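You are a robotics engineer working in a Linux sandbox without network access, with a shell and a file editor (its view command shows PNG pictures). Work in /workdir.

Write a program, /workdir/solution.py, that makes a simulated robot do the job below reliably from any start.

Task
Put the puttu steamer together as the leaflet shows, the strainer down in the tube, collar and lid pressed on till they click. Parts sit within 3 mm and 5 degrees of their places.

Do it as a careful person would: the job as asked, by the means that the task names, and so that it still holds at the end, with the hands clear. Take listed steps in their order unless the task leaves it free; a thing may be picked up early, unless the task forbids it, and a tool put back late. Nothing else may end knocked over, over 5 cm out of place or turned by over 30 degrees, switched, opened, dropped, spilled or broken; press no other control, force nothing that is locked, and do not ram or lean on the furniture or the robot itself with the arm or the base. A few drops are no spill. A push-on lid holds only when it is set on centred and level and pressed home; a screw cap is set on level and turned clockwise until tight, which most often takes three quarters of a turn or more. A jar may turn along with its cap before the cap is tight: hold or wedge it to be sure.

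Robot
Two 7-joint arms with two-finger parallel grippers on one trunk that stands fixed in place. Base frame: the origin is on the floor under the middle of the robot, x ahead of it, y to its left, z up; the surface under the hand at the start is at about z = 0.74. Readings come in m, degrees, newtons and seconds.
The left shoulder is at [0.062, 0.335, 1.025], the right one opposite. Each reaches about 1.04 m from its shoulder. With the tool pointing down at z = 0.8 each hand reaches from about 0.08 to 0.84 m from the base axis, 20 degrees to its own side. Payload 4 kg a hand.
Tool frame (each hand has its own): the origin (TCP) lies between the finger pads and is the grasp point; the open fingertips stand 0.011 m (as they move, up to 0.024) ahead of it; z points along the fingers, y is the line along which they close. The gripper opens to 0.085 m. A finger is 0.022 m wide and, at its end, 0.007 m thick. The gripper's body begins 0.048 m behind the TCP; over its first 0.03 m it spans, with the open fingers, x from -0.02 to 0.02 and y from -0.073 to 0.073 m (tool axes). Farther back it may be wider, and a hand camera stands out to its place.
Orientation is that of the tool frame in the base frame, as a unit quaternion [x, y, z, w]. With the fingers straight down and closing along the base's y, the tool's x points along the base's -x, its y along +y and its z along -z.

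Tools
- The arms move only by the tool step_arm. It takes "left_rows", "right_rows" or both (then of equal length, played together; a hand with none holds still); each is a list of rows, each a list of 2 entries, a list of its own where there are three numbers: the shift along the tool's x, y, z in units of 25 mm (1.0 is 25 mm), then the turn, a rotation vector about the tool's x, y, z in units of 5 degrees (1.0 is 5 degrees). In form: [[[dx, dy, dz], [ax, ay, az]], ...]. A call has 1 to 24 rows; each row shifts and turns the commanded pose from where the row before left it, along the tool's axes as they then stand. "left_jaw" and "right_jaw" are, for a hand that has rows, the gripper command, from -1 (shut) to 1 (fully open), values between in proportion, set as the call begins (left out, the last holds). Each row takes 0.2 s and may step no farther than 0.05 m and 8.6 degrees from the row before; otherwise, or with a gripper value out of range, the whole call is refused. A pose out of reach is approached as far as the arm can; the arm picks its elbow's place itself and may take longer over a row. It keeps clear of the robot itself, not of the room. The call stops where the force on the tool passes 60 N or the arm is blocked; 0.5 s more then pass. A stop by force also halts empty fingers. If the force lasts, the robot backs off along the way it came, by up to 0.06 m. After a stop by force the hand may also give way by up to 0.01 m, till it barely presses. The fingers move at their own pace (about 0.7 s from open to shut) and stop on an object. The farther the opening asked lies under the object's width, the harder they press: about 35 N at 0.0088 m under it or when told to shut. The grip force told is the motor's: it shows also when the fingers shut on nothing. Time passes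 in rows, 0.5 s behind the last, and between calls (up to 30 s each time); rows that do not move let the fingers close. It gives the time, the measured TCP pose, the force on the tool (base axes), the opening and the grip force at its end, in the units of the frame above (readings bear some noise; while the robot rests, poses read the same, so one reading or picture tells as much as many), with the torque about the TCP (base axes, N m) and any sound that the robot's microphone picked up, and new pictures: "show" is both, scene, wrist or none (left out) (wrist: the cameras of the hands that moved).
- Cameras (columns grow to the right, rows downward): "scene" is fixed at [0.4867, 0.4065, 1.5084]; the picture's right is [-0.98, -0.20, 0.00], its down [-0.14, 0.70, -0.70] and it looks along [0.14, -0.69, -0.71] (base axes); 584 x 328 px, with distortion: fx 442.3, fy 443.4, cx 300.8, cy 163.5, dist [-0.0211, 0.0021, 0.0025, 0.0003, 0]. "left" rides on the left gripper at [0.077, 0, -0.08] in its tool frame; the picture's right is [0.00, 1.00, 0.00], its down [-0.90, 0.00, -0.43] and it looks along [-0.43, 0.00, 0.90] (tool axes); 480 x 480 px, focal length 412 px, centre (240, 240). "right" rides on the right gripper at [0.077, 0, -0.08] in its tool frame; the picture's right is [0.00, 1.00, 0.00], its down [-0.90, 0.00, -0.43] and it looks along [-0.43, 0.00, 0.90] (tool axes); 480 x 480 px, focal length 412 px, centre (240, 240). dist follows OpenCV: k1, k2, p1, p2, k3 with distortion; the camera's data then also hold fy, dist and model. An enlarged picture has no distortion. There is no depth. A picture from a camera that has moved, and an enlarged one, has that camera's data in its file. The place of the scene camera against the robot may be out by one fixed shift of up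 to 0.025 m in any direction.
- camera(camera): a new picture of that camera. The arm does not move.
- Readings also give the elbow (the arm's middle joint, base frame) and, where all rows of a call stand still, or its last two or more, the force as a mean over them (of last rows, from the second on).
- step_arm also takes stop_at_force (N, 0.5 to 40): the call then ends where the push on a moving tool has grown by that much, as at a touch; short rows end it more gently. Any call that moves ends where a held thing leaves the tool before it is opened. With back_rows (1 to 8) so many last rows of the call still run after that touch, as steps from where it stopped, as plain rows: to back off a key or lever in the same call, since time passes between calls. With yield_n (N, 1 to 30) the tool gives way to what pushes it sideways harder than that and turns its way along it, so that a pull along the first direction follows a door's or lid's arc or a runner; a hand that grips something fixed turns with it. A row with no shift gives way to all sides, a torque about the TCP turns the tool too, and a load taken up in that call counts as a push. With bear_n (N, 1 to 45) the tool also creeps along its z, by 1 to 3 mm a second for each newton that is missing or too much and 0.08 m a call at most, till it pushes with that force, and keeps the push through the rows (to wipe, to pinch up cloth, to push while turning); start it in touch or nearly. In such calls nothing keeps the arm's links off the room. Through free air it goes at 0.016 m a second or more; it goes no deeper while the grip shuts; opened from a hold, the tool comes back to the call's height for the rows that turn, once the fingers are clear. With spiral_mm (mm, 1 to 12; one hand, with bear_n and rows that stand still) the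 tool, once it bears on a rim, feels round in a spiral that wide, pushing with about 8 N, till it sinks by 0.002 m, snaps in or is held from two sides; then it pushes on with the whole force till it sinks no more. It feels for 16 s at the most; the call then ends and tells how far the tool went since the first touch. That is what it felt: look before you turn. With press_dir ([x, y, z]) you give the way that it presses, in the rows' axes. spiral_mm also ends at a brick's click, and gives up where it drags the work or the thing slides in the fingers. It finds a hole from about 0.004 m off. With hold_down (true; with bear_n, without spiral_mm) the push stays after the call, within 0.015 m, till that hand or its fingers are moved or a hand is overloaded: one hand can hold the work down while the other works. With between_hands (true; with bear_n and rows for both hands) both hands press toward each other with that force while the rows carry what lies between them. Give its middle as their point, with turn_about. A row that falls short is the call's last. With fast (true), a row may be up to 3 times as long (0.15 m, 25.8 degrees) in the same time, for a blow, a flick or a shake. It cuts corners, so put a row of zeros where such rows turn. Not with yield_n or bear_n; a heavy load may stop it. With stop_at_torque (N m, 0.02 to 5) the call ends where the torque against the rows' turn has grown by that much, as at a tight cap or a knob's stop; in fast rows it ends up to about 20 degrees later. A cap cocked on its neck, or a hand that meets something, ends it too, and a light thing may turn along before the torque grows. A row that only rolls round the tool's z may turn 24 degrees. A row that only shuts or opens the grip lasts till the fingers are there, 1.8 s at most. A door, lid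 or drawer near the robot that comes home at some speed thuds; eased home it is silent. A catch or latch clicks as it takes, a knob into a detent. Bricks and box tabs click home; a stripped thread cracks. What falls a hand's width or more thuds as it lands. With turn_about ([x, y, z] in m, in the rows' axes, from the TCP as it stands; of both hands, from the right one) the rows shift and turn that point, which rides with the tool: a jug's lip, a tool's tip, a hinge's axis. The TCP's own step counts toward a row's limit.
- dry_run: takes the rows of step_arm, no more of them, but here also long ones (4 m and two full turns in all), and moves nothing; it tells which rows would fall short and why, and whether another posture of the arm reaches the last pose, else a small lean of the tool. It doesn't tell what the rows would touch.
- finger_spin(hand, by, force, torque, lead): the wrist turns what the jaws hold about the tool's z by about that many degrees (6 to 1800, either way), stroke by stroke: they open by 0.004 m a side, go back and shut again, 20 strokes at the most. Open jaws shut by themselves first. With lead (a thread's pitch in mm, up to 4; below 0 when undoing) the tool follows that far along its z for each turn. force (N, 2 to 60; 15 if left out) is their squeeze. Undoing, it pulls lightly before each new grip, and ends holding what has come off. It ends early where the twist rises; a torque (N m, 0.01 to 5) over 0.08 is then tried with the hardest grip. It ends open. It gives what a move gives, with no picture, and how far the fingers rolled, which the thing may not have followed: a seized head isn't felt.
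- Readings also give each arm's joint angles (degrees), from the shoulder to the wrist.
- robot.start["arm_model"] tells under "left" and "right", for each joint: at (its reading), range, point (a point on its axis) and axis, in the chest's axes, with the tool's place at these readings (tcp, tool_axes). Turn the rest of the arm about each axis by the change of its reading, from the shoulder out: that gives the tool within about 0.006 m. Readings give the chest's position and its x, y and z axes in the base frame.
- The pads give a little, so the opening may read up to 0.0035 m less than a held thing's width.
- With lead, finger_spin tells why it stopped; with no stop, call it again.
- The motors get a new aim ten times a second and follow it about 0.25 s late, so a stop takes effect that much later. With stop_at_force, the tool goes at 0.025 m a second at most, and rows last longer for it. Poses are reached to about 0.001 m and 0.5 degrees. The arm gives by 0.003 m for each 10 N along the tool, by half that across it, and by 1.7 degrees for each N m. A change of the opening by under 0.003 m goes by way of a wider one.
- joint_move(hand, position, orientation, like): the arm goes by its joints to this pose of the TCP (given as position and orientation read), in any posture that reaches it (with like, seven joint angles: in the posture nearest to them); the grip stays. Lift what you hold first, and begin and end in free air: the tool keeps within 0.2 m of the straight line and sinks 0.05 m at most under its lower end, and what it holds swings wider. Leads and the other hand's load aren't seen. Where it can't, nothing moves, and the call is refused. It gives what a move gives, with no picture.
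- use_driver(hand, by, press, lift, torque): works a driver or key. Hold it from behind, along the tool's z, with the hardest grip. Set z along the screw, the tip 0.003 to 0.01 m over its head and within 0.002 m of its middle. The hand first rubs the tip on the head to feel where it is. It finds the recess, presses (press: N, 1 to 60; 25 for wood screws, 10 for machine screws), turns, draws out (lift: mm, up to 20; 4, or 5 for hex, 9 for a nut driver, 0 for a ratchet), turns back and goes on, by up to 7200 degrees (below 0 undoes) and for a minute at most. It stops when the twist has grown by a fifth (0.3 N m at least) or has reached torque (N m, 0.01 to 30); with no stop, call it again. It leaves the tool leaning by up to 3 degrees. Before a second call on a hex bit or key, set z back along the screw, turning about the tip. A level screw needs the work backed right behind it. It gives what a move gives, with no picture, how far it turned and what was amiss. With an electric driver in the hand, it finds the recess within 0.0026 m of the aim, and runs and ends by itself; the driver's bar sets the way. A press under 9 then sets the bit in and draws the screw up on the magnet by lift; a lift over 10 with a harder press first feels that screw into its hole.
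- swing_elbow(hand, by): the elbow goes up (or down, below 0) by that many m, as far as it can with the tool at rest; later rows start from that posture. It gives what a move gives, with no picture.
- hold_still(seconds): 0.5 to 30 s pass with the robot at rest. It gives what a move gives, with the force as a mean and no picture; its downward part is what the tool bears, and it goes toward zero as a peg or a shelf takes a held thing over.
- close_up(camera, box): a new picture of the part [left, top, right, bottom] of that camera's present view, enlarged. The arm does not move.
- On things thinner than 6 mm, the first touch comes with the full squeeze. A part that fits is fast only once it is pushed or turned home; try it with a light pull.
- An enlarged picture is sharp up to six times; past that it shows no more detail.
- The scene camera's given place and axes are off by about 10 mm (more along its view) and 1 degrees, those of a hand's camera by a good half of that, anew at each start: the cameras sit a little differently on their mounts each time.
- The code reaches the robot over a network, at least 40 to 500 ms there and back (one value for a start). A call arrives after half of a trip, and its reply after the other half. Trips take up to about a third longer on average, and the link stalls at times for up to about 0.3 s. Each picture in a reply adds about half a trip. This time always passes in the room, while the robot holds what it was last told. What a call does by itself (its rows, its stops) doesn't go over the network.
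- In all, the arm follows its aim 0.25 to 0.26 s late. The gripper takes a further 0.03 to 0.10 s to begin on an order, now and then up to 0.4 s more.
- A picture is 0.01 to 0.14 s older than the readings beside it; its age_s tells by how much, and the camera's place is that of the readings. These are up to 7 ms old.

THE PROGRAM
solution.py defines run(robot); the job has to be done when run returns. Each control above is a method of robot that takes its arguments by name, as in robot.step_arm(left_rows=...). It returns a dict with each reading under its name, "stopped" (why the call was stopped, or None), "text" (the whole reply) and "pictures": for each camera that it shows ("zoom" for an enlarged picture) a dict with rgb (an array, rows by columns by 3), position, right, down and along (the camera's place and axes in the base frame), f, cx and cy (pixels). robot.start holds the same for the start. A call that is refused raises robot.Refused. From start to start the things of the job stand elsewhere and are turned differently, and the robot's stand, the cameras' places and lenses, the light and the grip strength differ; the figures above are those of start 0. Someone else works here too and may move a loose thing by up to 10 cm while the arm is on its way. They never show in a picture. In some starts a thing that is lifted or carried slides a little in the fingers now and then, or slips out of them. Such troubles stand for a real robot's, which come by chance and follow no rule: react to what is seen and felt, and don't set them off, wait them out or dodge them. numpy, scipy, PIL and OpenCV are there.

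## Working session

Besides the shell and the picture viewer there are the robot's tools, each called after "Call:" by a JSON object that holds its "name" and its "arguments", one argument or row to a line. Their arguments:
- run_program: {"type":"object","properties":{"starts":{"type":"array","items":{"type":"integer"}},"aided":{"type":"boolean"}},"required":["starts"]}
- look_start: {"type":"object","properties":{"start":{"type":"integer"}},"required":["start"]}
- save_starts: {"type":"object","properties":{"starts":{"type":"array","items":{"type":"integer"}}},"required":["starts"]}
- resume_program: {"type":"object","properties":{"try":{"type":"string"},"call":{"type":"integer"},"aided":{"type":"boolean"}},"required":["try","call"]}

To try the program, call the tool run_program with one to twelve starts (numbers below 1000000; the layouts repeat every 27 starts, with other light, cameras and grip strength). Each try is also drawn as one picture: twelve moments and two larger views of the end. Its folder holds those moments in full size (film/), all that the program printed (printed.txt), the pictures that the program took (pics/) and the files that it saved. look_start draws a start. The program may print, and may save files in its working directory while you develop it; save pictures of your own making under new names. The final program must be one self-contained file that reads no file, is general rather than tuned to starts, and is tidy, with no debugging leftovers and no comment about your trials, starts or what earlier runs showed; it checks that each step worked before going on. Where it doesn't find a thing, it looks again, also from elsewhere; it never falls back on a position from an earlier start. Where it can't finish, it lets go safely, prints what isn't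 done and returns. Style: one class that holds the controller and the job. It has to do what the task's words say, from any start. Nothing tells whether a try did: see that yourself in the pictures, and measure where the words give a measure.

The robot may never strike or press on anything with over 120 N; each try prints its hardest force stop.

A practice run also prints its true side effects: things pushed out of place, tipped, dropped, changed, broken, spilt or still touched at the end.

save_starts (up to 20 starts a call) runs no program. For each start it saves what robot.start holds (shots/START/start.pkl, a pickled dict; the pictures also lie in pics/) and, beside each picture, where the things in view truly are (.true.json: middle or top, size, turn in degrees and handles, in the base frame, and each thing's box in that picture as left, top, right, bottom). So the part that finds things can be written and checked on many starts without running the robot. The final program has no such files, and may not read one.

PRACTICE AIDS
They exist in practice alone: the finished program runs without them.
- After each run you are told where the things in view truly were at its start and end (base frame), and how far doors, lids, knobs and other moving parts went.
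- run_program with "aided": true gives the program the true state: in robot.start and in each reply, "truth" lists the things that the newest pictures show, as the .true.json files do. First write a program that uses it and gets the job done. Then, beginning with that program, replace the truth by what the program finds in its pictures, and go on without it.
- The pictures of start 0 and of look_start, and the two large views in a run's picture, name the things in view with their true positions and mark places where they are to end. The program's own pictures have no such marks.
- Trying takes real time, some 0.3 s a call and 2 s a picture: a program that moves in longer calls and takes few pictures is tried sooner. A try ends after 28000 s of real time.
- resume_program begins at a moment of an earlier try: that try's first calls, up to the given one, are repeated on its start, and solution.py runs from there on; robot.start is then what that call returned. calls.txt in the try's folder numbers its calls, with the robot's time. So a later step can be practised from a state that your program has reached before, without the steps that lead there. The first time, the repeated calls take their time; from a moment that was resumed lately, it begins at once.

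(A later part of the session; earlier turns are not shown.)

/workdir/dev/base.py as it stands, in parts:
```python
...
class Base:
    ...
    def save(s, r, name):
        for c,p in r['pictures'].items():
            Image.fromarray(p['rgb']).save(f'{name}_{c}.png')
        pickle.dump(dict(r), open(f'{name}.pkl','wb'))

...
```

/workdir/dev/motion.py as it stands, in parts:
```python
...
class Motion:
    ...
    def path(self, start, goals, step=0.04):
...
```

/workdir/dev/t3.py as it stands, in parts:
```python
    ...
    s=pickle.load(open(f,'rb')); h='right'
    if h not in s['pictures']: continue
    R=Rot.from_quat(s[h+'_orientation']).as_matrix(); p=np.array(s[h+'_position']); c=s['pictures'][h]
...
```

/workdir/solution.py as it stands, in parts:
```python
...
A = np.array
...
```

View /workdir/dev/v.png

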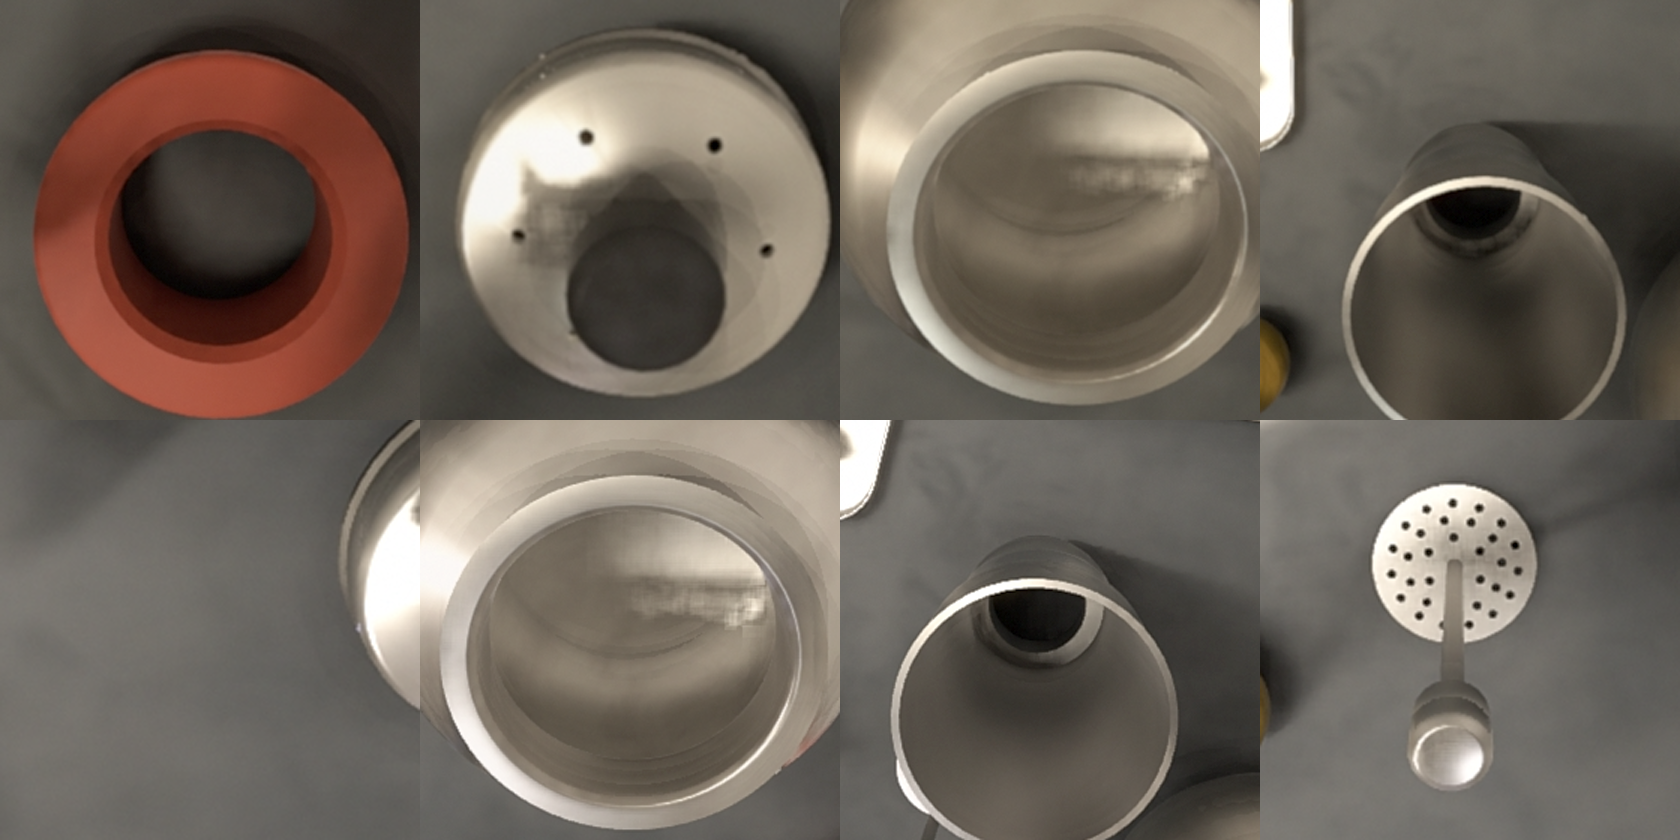

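```bash
cd /workdir; cat > dev/vis.py <<'E'
import numpy as np, cv2
from scipy.spatial.transform import Rotation as Rot
UP = np.array([0.0, 0.0, 1.0])
def turn(vector):
    return cv2.Rodrigues(np.asarray(vector, float))[0]

# edge: (profile [(radius, height)], side (+1 outline, -1 hole), polarity (+1 brighter inside, -1 darker, 0 either), channel)
EDGES = {
    "pot": [([(0.0372, 0.1095)], 1, 0, "grey"), ([(0.0308, 0.1095)], 1, 0, "grey")],
    "collar": [([(0.039, 0.0235), (0.039, 0.012)], 1, 1, "red"), ([(0.023, 0.021), (0.023, 0.0)], -1, -1, "red")],
    "tube": [([(0.0288, 0.155)], 1, 1, "grey"), ([(0.0272, 0.155)], 1, -1, "grey")],
    "strainer": [([(0.025, 0.002), (0.025, 0.0)], 1, 1, "grey"), ([(0.007, 0.120), (0.007, 0.109)], 1, 0, "grey")],
    "lid": [([(0.0305, 0.013), (0.033, 0.001)], 1, 0, "grey"), ([(0.0105, 0.036), (0.0105, 0.028)], 1, -1, "grey")],
}
MOUNT = np.array([0.077, 0.0, -0.08])
MOUNT_AXES = Rot.from_euler("ZX", [90, -25.55], degrees=True).as_matrix()

def fingertip(opening):
    return 0.024 - 0.057 + np.sqrt(0.057 ** 2 - max(opening / 2 - 0.005, 0) ** 2)

def make_view(picture, opening):
    rgb = picture["rgb"].astype(np.float32)
    dark = rgb[rgb.sum(2) < np.percentile(rgb.sum(2), 50)]
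    rgb = rgb * (dark.mean() / np.median(dark, 0).clip(1)) * np.median(dark, 0).mean() / dark.mean()
    axes = Rot.from_matrix(np.column_stack([picture[k] for k in ("right", "down", "along")])).as_matrix()
    view = dict(told=(np.array(picture["position"]), axes), f=picture["f"], mid=np.array([picture["cx"], picture["cy"]]) - 0.5, rgb=rgb, opening=opening)
    view["grey"] = cv2.GaussianBlur(16 * np.sqrt(rgb.mean(2)), (0, 0), 0.7)
    view["red"] = cv2.GaussianBlur(rgb[..., 0] - rgb[..., 1:].max(2), (0, 0), 0.7)
    return view

def aim(view, error):
    C, R = view["told"]
    view["C"], view["R"] = C + R @ error[:3], R @ turn(error[3:6])
    axes = R @ MOUNT_AXES.T
    view["hand"] = (C - axes @ MOUNT, axes)
    free = np.zeros(view["grey"].shape, np.uint8)
    free[4:-4, 4:-4] = 1
    w, tip = view["opening"] / 2, fingertip(view["opening"])
    for s in (-1, 1):
        pts = [(x * a, s * y, z) for x in (-1, 1) for a, y, z in
               [(0.013, w - 0.002, tip + 0.002), (0.013, w + 0.010, tip + 0.002), (0.013, w - 0.002, -0.05), (0.02, w + 0.03, -0.03), (0.02, w + 0.03, -0.05)]]
        u = project(view, np.array(pts) @ axes.T + view["hand"][0])
        cv2.fillConvexPoly(free, cv2.convexHull(u.round().astype(np.int32)), 0)
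    view["free"] = free
    return view

def project(view, points):
    x = (points - view["C"]) @ view["R"]
    return view["mid"] + view["f"] * x[..., :2] / np.maximum(x[..., 2:], 1e-3)

def sample(image, pixels, border=cv2.BORDER_REPLICATE):
    u = pixels.reshape(len(pixels), -1, 2).astype(np.float32)
    return cv2.remap(image, u, None, cv2.INTER_LINEAR, borderMode=border).reshape(pixels.shape[:-1] + image.shape[2:])

def outline(view, edge, foot, axes):
    profile, side = np.array(edge[0]), edge[1]
    a = np.linspace(0, 2 * np.pi, int(np.clip(profile[0, 0] * 3000, 32, 96)), endpoint=False)
    local = np.stack([np.outer(profile[:, 0], np.cos(a)), np.outer(profile[:, 0], np.sin(a)), np.outer(profile[:, 1], np.ones_like(a))], -1)
    u = project(view, local @ axes.T + foot)
    t = np.roll(u[0], -1, 0) - np.roll(u[0], 1, 0)
    n = np.stack([t[:, 1], -t[:, 0]], 1) / np.linalg.norm(t, axis=1, keepdims=True).clip(1e-9)
    n *= np.sign(((u[0] - u[0].mean(0)) * n).sum())
    k = np.argmax(side * (u * n).sum(2), 0)
    i = np.arange(len(a))
    return local[k, i], u[k, i], n, k

def trace(view, name, foot, axes, reach):
    out = []
    for j, edge in enumerate(EDGES[name]):
        local, u, n, k = outline(view, edge, foot, axes)
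        s = np.arange(-reach - 1.5, reach + 1.51, 0.5)
        line = u[:, None] + s[:, None] * n[:, None]
        v = sample(view[edge[3]], line)
        g = (v[:, :-3] - v[:, 3:]) / 1.5
        s = (s[:-3] + s[3:]) / 2
        g = g * edge[2] if edge[2] else abs(g)
        peak = (g[:, 1:-1] >= g[:, :-2]) & (g[:, 1:-1] > g[:, 2:]) & (g[:, 1:-1] > 1.5)
        merit = np.where(peak, np.sqrt(g[:, 1:-1].clip(0)) * (1 - 0.6 * (s[1:-1] / (reach + 0.5)) ** 2), 0)
        m, i = merit.argmax(1) + 1, np.arange(len(u))
        a, b, c = g[i, m - 1], g[i, m], g[i, m + 1]
        offset = s[m] + 0.25 * (a - c) / np.minimum(a - 2 * b + c, -1e-6)
        seen = sample(view["free"], u, cv2.BORDER_CONSTANT) > 0
        found = seen & (merit.max(1) > 0)
        out.append(dict(local=local[found], pixel=(u + offset[:, None] * n)[found], normal=n[found], seen=seen.sum(), total=len(u), k=k[found], j=np.full(found.sum(), j)))
    return out

def misfit(view, edges, foot, axes):
    local, pixel, normal = (np.concatenate([e[k] for e in edges]) for k in ("local", "pixel", "normal"))
    points = local @ axes.T + foot
    x = (points - view["C"]) @ view["R"]
    slope = np.column_stack([normal, -(normal * x[:, :2]).sum(1) / x[:, 2]]) * view["f"] / x[:, 2:] @ view["R"].T
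    return ((pixel - project(view, points)) * normal).sum(1), slope, points

def fit(view, name, foot, axes=np.eye(3), spread=(0.02, 0.02, 0.0003, 1e-4), reaches=(5, 3, 2, 1.5, 1.5)):
    prior = 1 / np.array([*spread, spread[3], 1e-4]) ** 2
    moved = np.zeros(6)
    pivot = EDGES[name][0][0][0][1] * UP
    for reach in reaches:
        edges = trace(view, name, foot, axes, reach)
        for _ in range(3):
            r, slope, points = misfit(view, edges, foot, axes)
            centre = foot + axes @ pivot
            J = np.c_[slope, np.cross(points - centre, slope)]
            w = 1 / (1 + (r / (0.35 * reach)) ** 2) ** 2
            step = np.linalg.solve(J.T @ (J * w[:, None]) + np.diag(prior), J.T @ (w * r) - prior * moved)
            moved += step
            axes = turn(step[3:]) @ axes
            foot = centre + step[:3] - axes @ pivot
    return foot, axes, edges

def agreement(view, name, foot, axes):
    scores = []
    for edge in EDGES[name]:
        _, u, n, _ = outline(view, edge, foot, axes)
        seen = sample(view["free"], u, cv2.BORDER_CONSTANT) > 0
        t = n[:, ::-1] * (1, -1)
        line = u[:, None] + np.array([-0.8, 0, 0.8])[:, None] * n[:, None]
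        across, along = ((sample(view[edge[3]], line - 0.75 * d[:, None]) - sample(view[edge[3]], line + 0.75 * d[:, None])) / 1.5 for d in (n, t))
        across = (across * edge[2]).clip(0) if edge[2] else across
        merit = ((across ** 2 - 2 * along ** 2) / (across ** 2 + along ** 2 + 2.0 ** 2)).max(1)
        scores.append((merit[seen].mean() if seen.sum() > 5 else 0, seen.mean()))
    return np.array(scores)

def candidates(view, name, level, count=4, near=None, within=0.3):
    """Places where the part's main ring shows, on an upright part whose foot is at the height level."""
    C, R = view["C"], view["R"]
    radius, height = np.mean(EDGES[name][0][0], 0)
    z = level + height
    ahead = C + R[:, 2] * (z - C[2]) / min(R[2, 2], -0.3)
    res = max(np.linalg.norm(ahead - C) / view["f"], 0.0005)
    middle = ahead[:2] if near is None else near[:2]
    g = np.arange(-min(within + radius + 0.01, 330 * res), min(within + radius + 0.01, 330 * res), res)
    X, Y = np.meshgrid(middle[0] + g, middle[1] + g)
    u = project(view, np.dstack([X, Y, np.full_like(X, z)]))
    flat = cv2.GaussianBlur(sample(view[EDGES[name][0][3]], u), (0, 0), 0.6)
    free = sample(view["free"], u, cv2.BORDER_CONSTANT).astype(np.float32)
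    grad = (cv2.Sobel(flat, -1, 1, 0) + 1j * cv2.Sobel(flat, -1, 0, 1)) / 8
    polarity = EDGES[name][0][2]
    field = grad / np.sqrt(abs(grad) ** 2 + 2.0 ** 2)
    k = np.arange(-int(radius / res) - 4, int(radius / res) + 5)
    kernel = k[None] + 1j * k[:, None]
    ring = np.exp(-0.5 * ((abs(kernel) - radius / res) / 1.0) ** 2)
    way = -kernel / abs(kernel).clip(1)
    field, way = (field * polarity, way) if polarity and name != "tube" else (field ** 2, way ** 2)
    both = lambda a, b: cv2.filter2D(a.astype(np.float32), -1, b.astype(np.float32), borderType=cv2.BORDER_CONSTANT)
    score = (both(field.real * free, way.real * ring) + both(field.imag * free, way.imag * ring)) / np.maximum(both(free, ring), 0.6 * ring.sum())
    if near is not None:
        score[np.hypot(X - near[0], Y - near[1]) > within] = 0
    found = []
    for _ in range(count):
        i, j = np.unravel_index(score.argmax(), score.shape)
        if score[i, j] < 0.2:
            break
        found.append((np.array([X[i, j], Y[i, j], level]), score[i, j]))
        score[np.hypot(X - X[i, j], Y - Y[i, j]) < 0.008] = 0
    return found

def tint(view, name, foot, axes):
    radius, height = EDGES[name][0][0][0]
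    _, u, _, _ = outline(view, ([(radius * {"tube": 0.97, "pot": 0.92}.get(name, 0.75), height)], 1), foot, axes)
    seen = sample(view["free"], u, cv2.BORDER_CONSTANT) > 0
    if not seen.any(): return 1, 0
    c = sample(view["rgb"], u)[seen]
    return np.median((c[:, 0] - c[:, 2]) / (c[:, 0] + 10)), np.median(c.mean(1))
E
cat > dev/t5.py <<'E'
import sys,pickle,time; sys.path.insert(0,'dev')
from vis import *
np.set_printoptions(precision=2,suppress=True,linewidth=170)
print(MOUNT_AXES)
def axis(t,k):
    c=np.array(t['centre'])
    if k=='pot': c=c-Rot.from_euler('z',t['yaw'],degrees=True).apply([0.023,0.0435,0])
    return c[:2]
for run in sys.argv[1:]:
    L=pickle.load(open(run+'/log.pkl','rb')); t0=time.time()
    for i,l in enumerate(L[1:5]):
        v=aim(make_view(l['pic'],0.085),np.zeros(6))
        for k in EDGES:
            for c,s in candidates(v,k,0.74):
                f,a,e=fit(v,k,c); sc=agreement(v,k,f,a); d=f[:2]-axis(l['truth'][k],k)
                if np.hypot(*d)<0.02 or sc[:,0].min()>0.25: print(i,k.ljust(8),'TRUE ' if np.hypot(*d)<0.02 else 'false',(d*1000).round(1),'%.2f'%s,sc[:,0],sc[:,1],np.array(tint(v,k,f,a)))
    print(time.time()-t0)
E
python3 dev/t5.py runs/006_start0 runs/006_start4
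```

```text
[[ 0.   -0.9  -0.43]
 [ 1.    0.    0.  ]
 [ 0.   -0.43  0.9 ]]
0 pot      TRUE  [  1.9 -10.3] 0.78 [0.81 0.7 ] [1. 1.] [ -0.16 253.19]
0 pot      TRUE  [ 6.8 -6.1] 0.70 [0.78 0.47] [1. 1.] [ -0.18 255.4 ]
0 pot      TRUE  [ 1.5 -2.9] 0.59 [0.76 0.46] [1. 1.] [ -0.17 254.64]
0 pot      TRUE  [  7.1 -14. ] 0.56 [0.7  0.36] [1. 1.] [  0.11 125.57]
0 collar   TRUE  [-1.1 -6.3] 0.98 [0.99 0.95] [1. 1.] [  0.64 112.47]
0 collar   TRUE  [-1.1 -6.3] 0.50 [0.99 0.95] [1. 1.] [  0.64 112.45]
0 strainer TRUE  [-0.3 -2. ] 0.86 [0.98 0.  ] [0.52 0.  ] [ -0.18 253.71]
1 pot      TRUE  [  4.1 -13.8] 0.75 [0.85 0.36] [0.6  0.57] [  0.12 114.67]
1 pot      TRUE  [ 6.1 -6.7] 0.60 [0.78 0.89] [0.67 0.65] [  0.1  151.45]
1 pot      TRUE  [ 12.8 -13.4] 0.52 [0.62 0.23] [0.62 0.59] [  0.1  133.28]
1 pot      TRUE  [ 0.6 -6.3] 0.49 [0.59 0.56] [0.66 0.65] [  0.1  130.91]
1 tube     TRUE  [ 3.8 -5.2] 0.94 [0.99 0.99] [1. 1.] [  0.02 189.78]
1 strainer TRUE  [ 2.5 -3.8] 0.95 [0.98 0.7 ] [1. 1.] [ -0.1 225.4]
2 pot      TRUE  [-0.5 -6.6] 0.85 [0.92 0.74] [1. 1.] [ -0.12 224.75]
2 pot      TRUE  [-3.8 -0.5] 0.79 [0.92 0.58] [0.91 1.  ] [ -0.1  222.16]
2 pot      TRUE  [3.6 0.6] 0.64 [0.75 0.6 ] [0.94 1.  ] [  0.02 146.25]
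2 pot      TRUE  [-8.7 -8.9] 0.55 [0.52 0.45] [1. 1.] [ 0.11 92.7 ]
2 collar   TRUE  [-6.1 -1.9] 0.98 [0.99 0.96] [1. 1.] [ 0.64 93.06]
2 collar   TRUE  [-6.1 -1.9] 0.44 [0.99 0.96] [1. 1.] [ 0.64 93.06]
2 lid      TRUE  [-3.8 -2. ] 0.94 [0.92 0.96] [1. 1.] [  0.08 148.58]
3 pot      TRUE  [-1.7 -3.7] 0.86 [0.9  0.77] [0.6  0.63] [  0.07 200.02]
3 pot      TRUE  [4. 1.] 0.66 [0.85 0.35] [0.55 0.57] [  0.1  141.57]
3 pot      TRUE  [ 4.6 -4.8] 0.44 [0.89 0.4 ] [0.54 0.57] [  0.13 102.86]
3 pot      TRUE  [  2.  -11.1] 0.42 [0.56 0.32] [0.56 0.59] [  0.12 108.25]
3 strainer TRUE  [-4.   3.1] 0.94 [0.94 0.8 ] [1. 1.] [ -0.17 248.89]
9.86250352859497
0 pot      TRUE  [ 3.9 -4.2] 0.79 [0.83 0.77] [0.89 1.  ] [ -0.13 254.51]
0 pot      TRUE  [ 9.9 -1.2] 0.64 [0.75 0.46] [0.78 0.88] [ -0.12 253.57]
0 pot      TRUE  [4.4 2.9] 0.61 [0.71 0.61] [0.86 1.  ] [ -0.13 255.02]
0 pot      false [-142.6 -124.4] 0.46 [0.52 0.46] [1. 1.] [ 0.01 81.11]
0 collar   false [-167.1 -789.5] 0.99 [1.   0.98] [1. 1.] [  0.6  134.18]
0 collar   false [-167.1 -789.5] 0.53 [1.   0.98] [1. 1.] [  0.6 134.2]
1 pot      TRUE  [-0.9 -8.5] 0.72 [0.83 0.22] [0.7  0.68] [  0.1  153.28]
1 pot      TRUE  [ 4.2 -3.6] 0.67 [0.82 0.62] [0.74 0.73] [  0.09 201.8 ]
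1 pot      TRUE  [-3.7 -0.6] 0.46 [0.51 0.5 ] [0.74 0.76] [  0.09 189.03]
1 collar   false [-170.1 -791.6] 0.65 [0.99 0.95] [0.39 0.25] [  0.65 119.82]
1 collar   false [-170.1 -791.5] 0.47 [0.99 0.95] [0.39 0.25] [  0.65 119.82]
1 collar   false [-170.1 -791.6] 0.40 [0.99 0.95] [0.39 0.25] [  0.65 119.82]
1 collar   false [-170.1 -791.6] 0.40 [0.99 0.95] [0.39 0.25] [  0.65 119.84]
1 tube     TRUE  [-0.1 -0.1] 0.91 [0.73 0.99] [1. 1.] [  0.04 205.77]
1 strainer TRUE  [-0.2  0. ] 0.83 [0.79 0.72] [1. 1.] [ -0.1  255.03]
2 pot      TRUE  [ 4.6 -2.8] 0.83 [0.86 0.83] [0.74 0.77] [ -0.07 252.25]
2 pot      TRUE  [2.6 3.3] 0.78 [0.87 0.71] [0.71 0.75] [ -0.07 251.34]
2 pot      TRUE  [9.6 3.3] 0.64 [0.77 0.45] [0.66 0.68] [  0.06 201.22]
2 pot      TRUE  [-0.8 -3.8] 0.61 [0.73 0.64] [0.78 0.84] [  0.02 140.43]
2 collar   false [-167.  -787.9] 0.99 [0.99 0.93] [1. 1.] [  0.63 121.19]
2 collar   false [-166.9 -787.9] 0.55 [0.99 0.93] [1. 1.] [  0.63 121.17]
2 collar   false [-167.2 -788. ] 0.48 [0.99 0.93] [1. 1.] [  0.63 121.37]
2 lid      TRUE  [1.7 0.9] 0.95 [0.92 0.98] [1. 1.] [  0.08 166.18]
3 pot      TRUE  [ 2.2 -9.6] 0.52 [0.86 0.7 ] [0.4  0.37] [  0.09 127.8 ]
3 pot      TRUE  [11.6 -4.5] 0.48 [0.96 0.04] [0.3  0.25] [ 0.14 99.38]
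3 collar   false [-166.  -791.6] 0.79 [0.99 0.98] [0.46 0.49] [  0.61 127.68]
3 collar   false [-166.  -791.7] 0.36 [0.99 0.98] [0.46 0.49] [  0.61 127.73]
3 collar   false [-166.  -791.7] 0.32 [0.99 0.98] [0.46 0.49] [  0.61 127.68]
3 tube     false [-142.9 -139.9] 0.57 [0.67 0.66] [0.38 0.38] [  0.05 222.38]
3 strainer TRUE  [4.7 1.6] 0.97 [0.99 0.  ] [0.69 0.  ] [ -0.09 246.65]
10.011812925338745
```

```bash
cd /workdir; cat > dev/meas.py <<'E'
import sys,pickle,time; sys.path.insert(0,'dev')
from vis import *
import vis
from scipy.optimize import least_squares
np.set_printoptions(precision=2,suppress=True,linewidth=170)
I=np.eye(3)
runs=sys.argv[1:]
S=[]  # run, view, name, foot
TR={}
for ri,run in enumerate(runs):
    L=pickle.load(open(run+'/log.pkl','rb'))
    for i,l in enumerate(L):
        v=aim(make_view(l['pic'],0.085),np.zeros(6))
        for k in EDGES:
            t=l['truth'].get(k)
            if t is None or (k=='collar' and 'rubber' not in t['name']): t=L[0]['truth'].get(k)
            if t is None or (k=='collar' and 'rubber' not in t['name']): t=dict(centre=[0.477,-0.289,0])
            c=np.array(t['centre'])
            if k=='pot': c=c-Rot.from_euler('z',t['yaw'],degrees=True).apply([0.023,0.0435,0])
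            u=project(v,np.array([c[0],c[1],0.74+EDGES[k][0][0][0][1]]))
            if not (20<u[0]<460 and 20<u[1]<460): continue
            best=None
            for cc,s in candidates(v,k,0.74,3,near=c,within=0.02):
                f,a,e=fit(v,k,cc,spread=(.02,.02,.005,1e-4)); sc=agreement(v,k,f,a)
                if best is None or sc[:,0].mean()>best[0]: best=(sc[:,0].mean(),sc,f,e)
            if best and best[0]>0.7 and best[1][:,1].min()>0.7:
                key=(ri,k,tuple(c[:2].round(4))); TR[key]=c[:2]; S.append((ri,v,k,key,best[3],best[2]))
keys=list(TR); names=list(EDGES)
print(len(S))
prof=[(k,j,m) for k in names for j in range(2) for m in range(len(EDGES[k][j][0]))]
def unpack(x):
    n=6*len(runs); return x[:n].reshape(-1,6), x[n:n+2*len(keys)].reshape(-1,2), x[n+2*len(keys):].reshape(-1,2)
def res(x,parts=False):
    D,XY,P=unpack(x); out=[]
    for ri,v,k,key,e,f in S:
        C,R=v['told']; v['C'],v['R']=C+R@D[ri,:3],R@turn(D[ri,3:])
        ee=[]
        for j,g in enumerate(e):
            dp=P[prof.index((k,j,0))+g['k']]; loc=g['local'].copy(); rad=np.hypot(loc[:,0],loc[:,1])
            loc[:,:2]*=(1+dp[:,0]/rad)[:,None]; loc[:,2]+=dp[:,1]; ee.append(dict(g,local=loc))
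        out.append(misfit(v,ee,np.array([*XY[keys.index(key)],0.74]),I)[0])
    if parts: return out
    pri=[(XY[i]-TR[key])/0.0001 for i,key in enumerate(keys) if key[1]!='pot']
    hold=[P[prof.index((k,j,0)),1]/2e-5 for k,j in [('tube',0),('tube',1),('pot',0)]]
    return np.concatenate(out+[np.ravel(pri)*0.1,hold,P.ravel()/0.002])
x=np.r_[np.zeros(6*len(runs)),np.ravel([np.mean([s[5][:2] for s in S if s[3]==k],0) for k in keys]),np.zeros(2*len(prof))]
x=least_squares(res,x,loss='soft_l1',f_scale=0.3,x_scale=1e-3,max_nfev=15).x
D,XY,P=unpack(x)
for r,d in zip(runs,D): print(r,d[:3]*1000,np.degrees(d[3:])); np.save(r+'/cal.npy',d)
for k,xy in zip(keys,XY): print(k[:2],(xy-TR[k])*1000, np.round([np.median(abs(o)) for o,s in zip(res(x,1),S) if s[3]==k],2))
for p,d in zip(prof,P): print(p,(np.array(EDGES[p[0]][p[1]][0][p[2]])+d)*1000)
E
time python3 dev/meas.py runs/006_start0 runs/006_start1 runs/006_start4
```

```text
58
runs/006_start0 [-5.42 -4.56  2.65] [-0.33  0.03 -0.13]
runs/006_start1 [-1.2  -0.64 -3.11] [-0.11 -0.32  0.18]
runs/006_start4 [ 0.66 -1.09  3.5 ] [-0.01  0.07 -0.32]
(0, 'collar') [-0.15  0.43] [0.17 0.39 0.25 0.27 0.17 0.14]
(0, 'lid') [0.03 0.78] [0.24 0.35 0.35]
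(0, 'pot') [ 4.88 -3.86] [5.94 1.08 3.7 ]
(0, 'tube') [0.38 0.75] [0.53 0.34 0.19]
(0, 'strainer') [0.67 1.47] [0.32 0.43 0.25 0.18]
(1, 'lid') [-0.6  -0.09] [0.21 0.47 0.62 0.35 0.5 ]
(1, 'pot') [ 3.24 -4.01] [1.04 2.05 0.45 0.49 0.79]
(1, 'strainer') [-0.12  0.89] [0.26 0.2  0.17 0.3  0.46]
(1, 'collar') [-0.23  1.04] [0.15 0.25 0.29]
(1, 'tube') [0.34 0.94] [0.26 0.27 0.68]
(2, 'collar') [0.72 1.13] [0.27 0.17 0.18 0.12]
(2, 'lid') [0.93 0.33] [0.34 0.46 0.31]
(2, 'pot') [ 4.28 -3.36] [1.09 0.29 1.84 4.06]
(2, 'tube') [-0.35  1.03] [0.21 0.15 0.26 0.23]
(2, 'strainer') [0.85 0.6 ] [0.3  0.1  0.14]
('pot', 0, 0) [ 38.84 108.55]
('pot', 1, 0) [ 32.21 108.35]
('collar', 0, 0) [38.96 22.33]
('collar', 0, 1) [38.57 10.89]
('collar', 1, 0) [23.12 20.58]
('collar', 1, 1) [23.46  0.16]
('tube', 0, 0) [ 29.03 154.95]
('tube', 1, 0) [ 27.2 155. ]
('strainer', 0, 0) [25.32  1.88]
('strainer', 0, 1) [25.17  1.48]
('strainer', 1, 0) [  6.92 119.5 ]
('strainer', 1, 1) [  6.81 106.34]
('lid', 0, 0) [29.89 14.96]
('lid', 0, 1) [31.93  0.84]
('lid', 1, 0) [11.05 35.73]
('lid', 1, 1) [10.97 27.51]
real	0m26.393s
user	0m27.990s
sys	0m0.741s
```

```bash
cd /workdir; python3 - <<'E'
import re
s=open('dev/vis.py').read()
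a=s.index('EDGES = {'); b=s.index('MOUNT =')
s=s[:a]+'''EDGES = {
    "pot": [([(0.0392, 0.109)], 1, 0, "grey"), ([(0.0322, 0.109)], 1, 0, "grey")],
    "collar": [([(0.039, 0.0225), (0.039, 0.012)], 1, 1, "red"), ([(0.023, 0.021), (0.0234, 0.0)], -1, -1, "red")],
    "tube": [([(0.029, 0.155)], 1, 1, "grey"), ([(0.0272, 0.155)], 1, -1, "grey")],
    "strainer": [([(0.0253, 0.002)], 1, 1, "grey"), ([(0.0069, 0.1195), (0.0069, 0.107)], 1, 0, "grey")],
    "lid": [([(0.030, 0.015), (0.032, 0.001)], 1, 0, "grey"), ([(0.011, 0.036), (0.011, 0.0275)], 1, -1, "grey")],
}
'''+s[b:]
open('dev/vis.py','w').write(s)
E
sed -i "s/,('pot',0)\]\]/]]/" dev/meas.py
python3 dev/meas.py runs/006_start0 runs/006_start1 runs/006_start4
cat > dev/side.py <<'E'
import sys,pickle; sys.path.insert(0,'dev')
from vis import *
from PIL import Image
d=np.load('runs/006_start0/cal.npy'); ims=[]
for f,xy,W,H in [('Atube',(0.701,-0.034),0.04,0.16),('Astrainer',(0.553,-0.022),0.03,0.13),('Blid',(0.777,-0.36),0.04,0.045),('Apot',(0.6255,-0.1732),0.08,0.12)]:
    p=pickle.load(open(f'runs/005_start0/{f}.pkl','rb'))['pictures']['zoom']; v=aim(make_view(p,0.085),d)
    o=np.array([*xy,0.74]); s=np.cross(UP,v['C']-o); s/=np.linalg.norm(s); res=(H+0.01)/800
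    X,Z=np.meshgrid(np.arange(-W,W,res),H-np.arange(800)*res)
    im=sample(v['rgb'],project(v,o+X[...,None]*s+Z[...,None]*UP)); im=(255*(im/255).clip(0,1)**0.6).astype(np.uint8)
    for z in range(0,int(H*1000),10):
        r=int((H-z/1000)/res); im[r,::3]=(0,255,0); cv2.putText(im,str(z),(0,r-2),0,0.4,(0,255,0))
    for x in range(-int(W*100)*10+10,int(W*1000),10): im[::4,int((x/1000+W)/res)]=(255,255,0) if x else (255,0,0)
    if f=='Blid': im=cv2.resize(im,None,fx=.45,fy=.45,interpolation=cv2.INTER_AREA); lid=im; continue
    if f=='Apot': im=cv2.resize(im,(lid.shape[1],800-lid.shape[0]),interpolation=cv2.INTER_AREA); im=np.vstack([lid,im])
    ims.append(im)
Image.fromarray(np.hstack(ims)).save('dev/v.png')
E
python3 dev/side.py
```

```text
55
runs/006_start0 [-4.28 -2.77  3.27] [-0.11 -0.1   0.01]
runs/006_start1 [-1.97  0.   -3.78] [-0.03 -0.18  0.03]
runs/006_start4 [ 1.29 -0.83  3.41] [-0.01  0.02 -0.14]
(0, 'collar') [-0.83  0.63] [0.21 0.58 0.25 0.32 0.57 0.89]
(0, 'lid') [-0.56  0.42] [0.19 0.35 0.32]
(0, 'pot') [ 3.82 -3.42] [0.4  0.36 0.49]
(0, 'tube') [-0.63  0.01] [0.69 0.53 0.41]
(0, 'strainer') [0.1  0.85] [0.4  0.44 0.23 0.36]
(1, 'lid') [-0.51  0.25] [0.33 0.24 0.22 0.25]
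(1, 'pot') [ 3.38 -3.7 ] [0.45 0.17 0.22 0.28]
(1, 'strainer') [-0.27  1.08] [0.33 0.29 0.26 0.24 0.39]
(1, 'collar') [-0.1   1.34] [0.3  0.31 0.33]
(1, 'tube') [-0.11  1.26] [0.3  0.12 0.26]
(2, 'collar') [0.81 1.48] [0.23 0.27 0.22 0.15]
(2, 'lid') [0.52 0.03] [0.22 0.26 0.29]
(2, 'pot') [ 3.71 -3.67] [0.39 0.24 0.26]
(2, 'tube') [-0.56  0.57] [0.56 0.16 0.17 0.43]
(2, 'strainer') [0.58 0.28] [0.37 0.14 0.19]
('pot', 0, 0) [ 39.02 110.  ]
('pot', 1, 0) [ 32.27 110.51]
('collar', 0, 0) [38.84 22.91]
('collar', 0, 1) [38.38 11.46]
('collar', 1, 0) [22.95 20.94]
('collar', 1, 1) [23.71  0.36]
('tube', 0, 0) [ 28.98 154.91]
('tube', 1, 0) [ 27.23 155.09]
('strainer', 0, 0) [25.21  2.58]
('strainer', 1, 0) [  6.8  119.61]
('strainer', 1, 1) [  6.82 107.1 ]
('lid', 0, 0) [30.2  14.84]
('lid', 0, 1) [31.72  0.71]
('lid', 1, 0) [11.18 35.95]
('lid', 1, 1) [11.19 27.14]
```

View /workdir/dev/v.png

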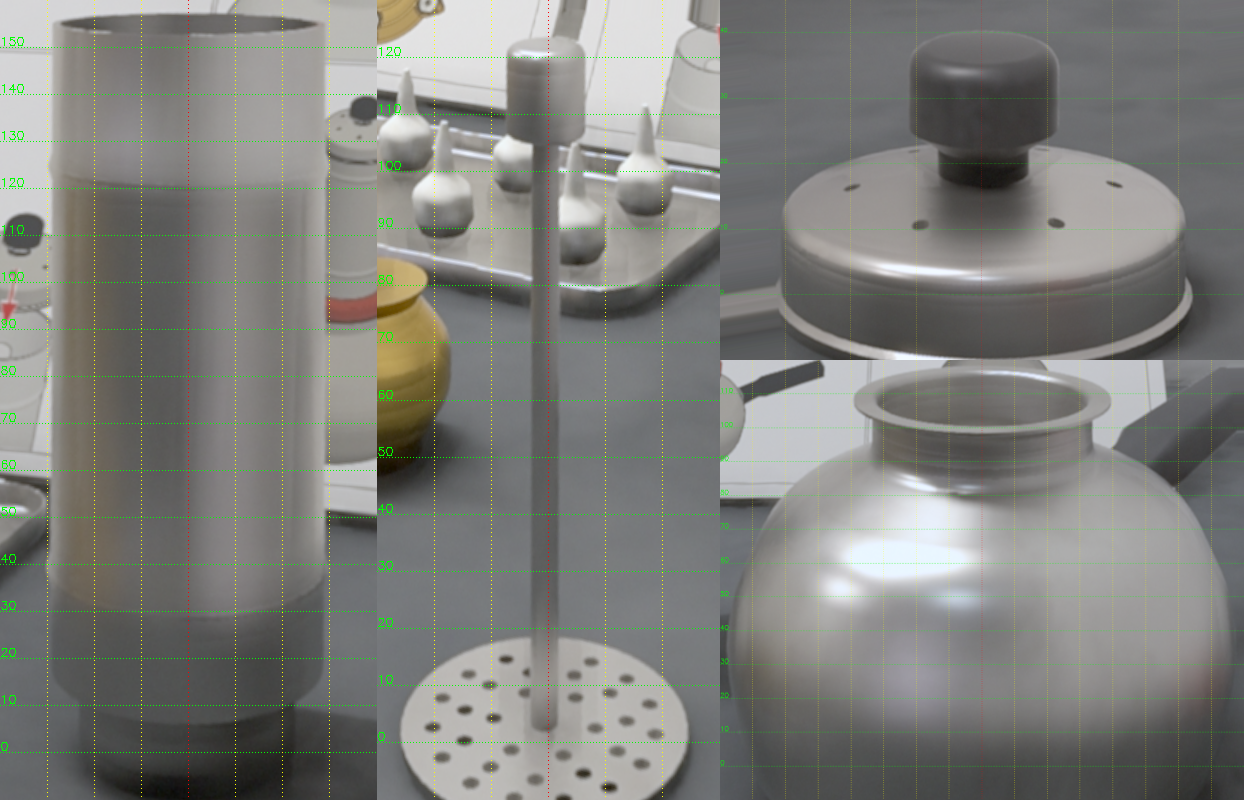

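```bash
cd /workdir; cat > dev/handle.py <<'E'
import sys,pickle; sys.path.insert(0,'dev')
from vis import *
from scipy.optimize import minimize
np.set_printoptions(precision=2,suppress=True,linewidth=170)
def score(v,o,ang,z0,z1,hw,r0=0.085,r1=0.172):
    d=np.stack([np.cos(ang),np.sin(ang),0*ang],-1)[:,None]; n=np.cross(UP,d); k=np.linspace(0,1,24)[None,:,None]
    mid=o+d*(r0+(r1-r0)*k)+UP*(z0+(z1-z0)*k); tot=0
    for s in(-1,1):
        u=project(v,mid+s*hw*n); t=u[:,-1:]-u[:,:1]; t/=np.linalg.norm(t,axis=2,keepdims=True); m=t[...,::-1]*(1,-1)
        best=-1
        for off in (-1.5,0,1.5):
            w=u+off*m
            a,b=((sample(v['grey'],w-.75*e)-sample(v['grey'],w+.75*e))/1.5 for e in (m,t))
            best=np.maximum(best,(a*a-2*b*b)/(a*a+b*b+4))
        tot=tot+(best*(sample(v['free'],u,cv2.BORDER_CONSTANT)>0)).mean(1)/2
    return tot
V=[]
for run in ['runs/006_start0','runs/006_start1','runs/006_start4']:
    L=pickle.load(open(run+'/log.pkl','rb')); d=np.load(run+'/cal.npy'); t=L[4]['truth']['pot']
    o=np.array(t['centre'])-Rot.from_euler('z',t['yaw'],degrees=True).apply([0.018,0.0385,0]); o[2]=0.74
    V.append(([aim(make_view(l['pic'],0.085),d) for l in L[1:5]],o,np.radians(t['yaw']+55)))
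R=[]
for z0 in np.arange(0.07,0.1,0.004):
  for z1 in np.arange(0.09,0.115,0.004):
    for hw in (0.008,0.009,0.010,0.011,0.012):
        R.append((sum(sum(score(v,o,a+np.radians(np.arange(-1,1.1,.5)),z0,z1,hw) for v in vs).max() for vs,o,a in V),z0,z1,hw))
for r in sorted(R)[-4:]: print(np.array(r)*[1,1000,1000,1000])
_,z0,z1,hw=max(R); A=np.radians(np.arange(0,360,.5))
for vs,o,a in V:
    S=[score(v,o,A,z0,z1,hw) for v in vs]; s=sum(S); i=s.argmax(); far=abs((A-A[i]+np.pi)%(2*np.pi)-np.pi)>0.25
    print(np.degrees(A[i]),np.degrees(a)%360,s[i],s[far].max(),[round(float(x[i]),2) for x in S])
E
python3 dev/handle.py
```

```text
[ 3.71 74.   94.   10.  ]
[ 3.71 74.   90.   10.  ]
[ 3.72 70.   94.   10.  ]
[ 3.73 70.   90.   10.  ]
319.0 319.0 1.1127462 0.4105975 [0.06, 0.1, 0.95, 0.0]
323.50000000000006 324.0 1.5042313 0.57122576 [0.5, 0.0, 0.97, 0.04]
321.0 321.0 1.1086652 0.31251094 [0.0, 0.16, 0.95, 0.0]
```

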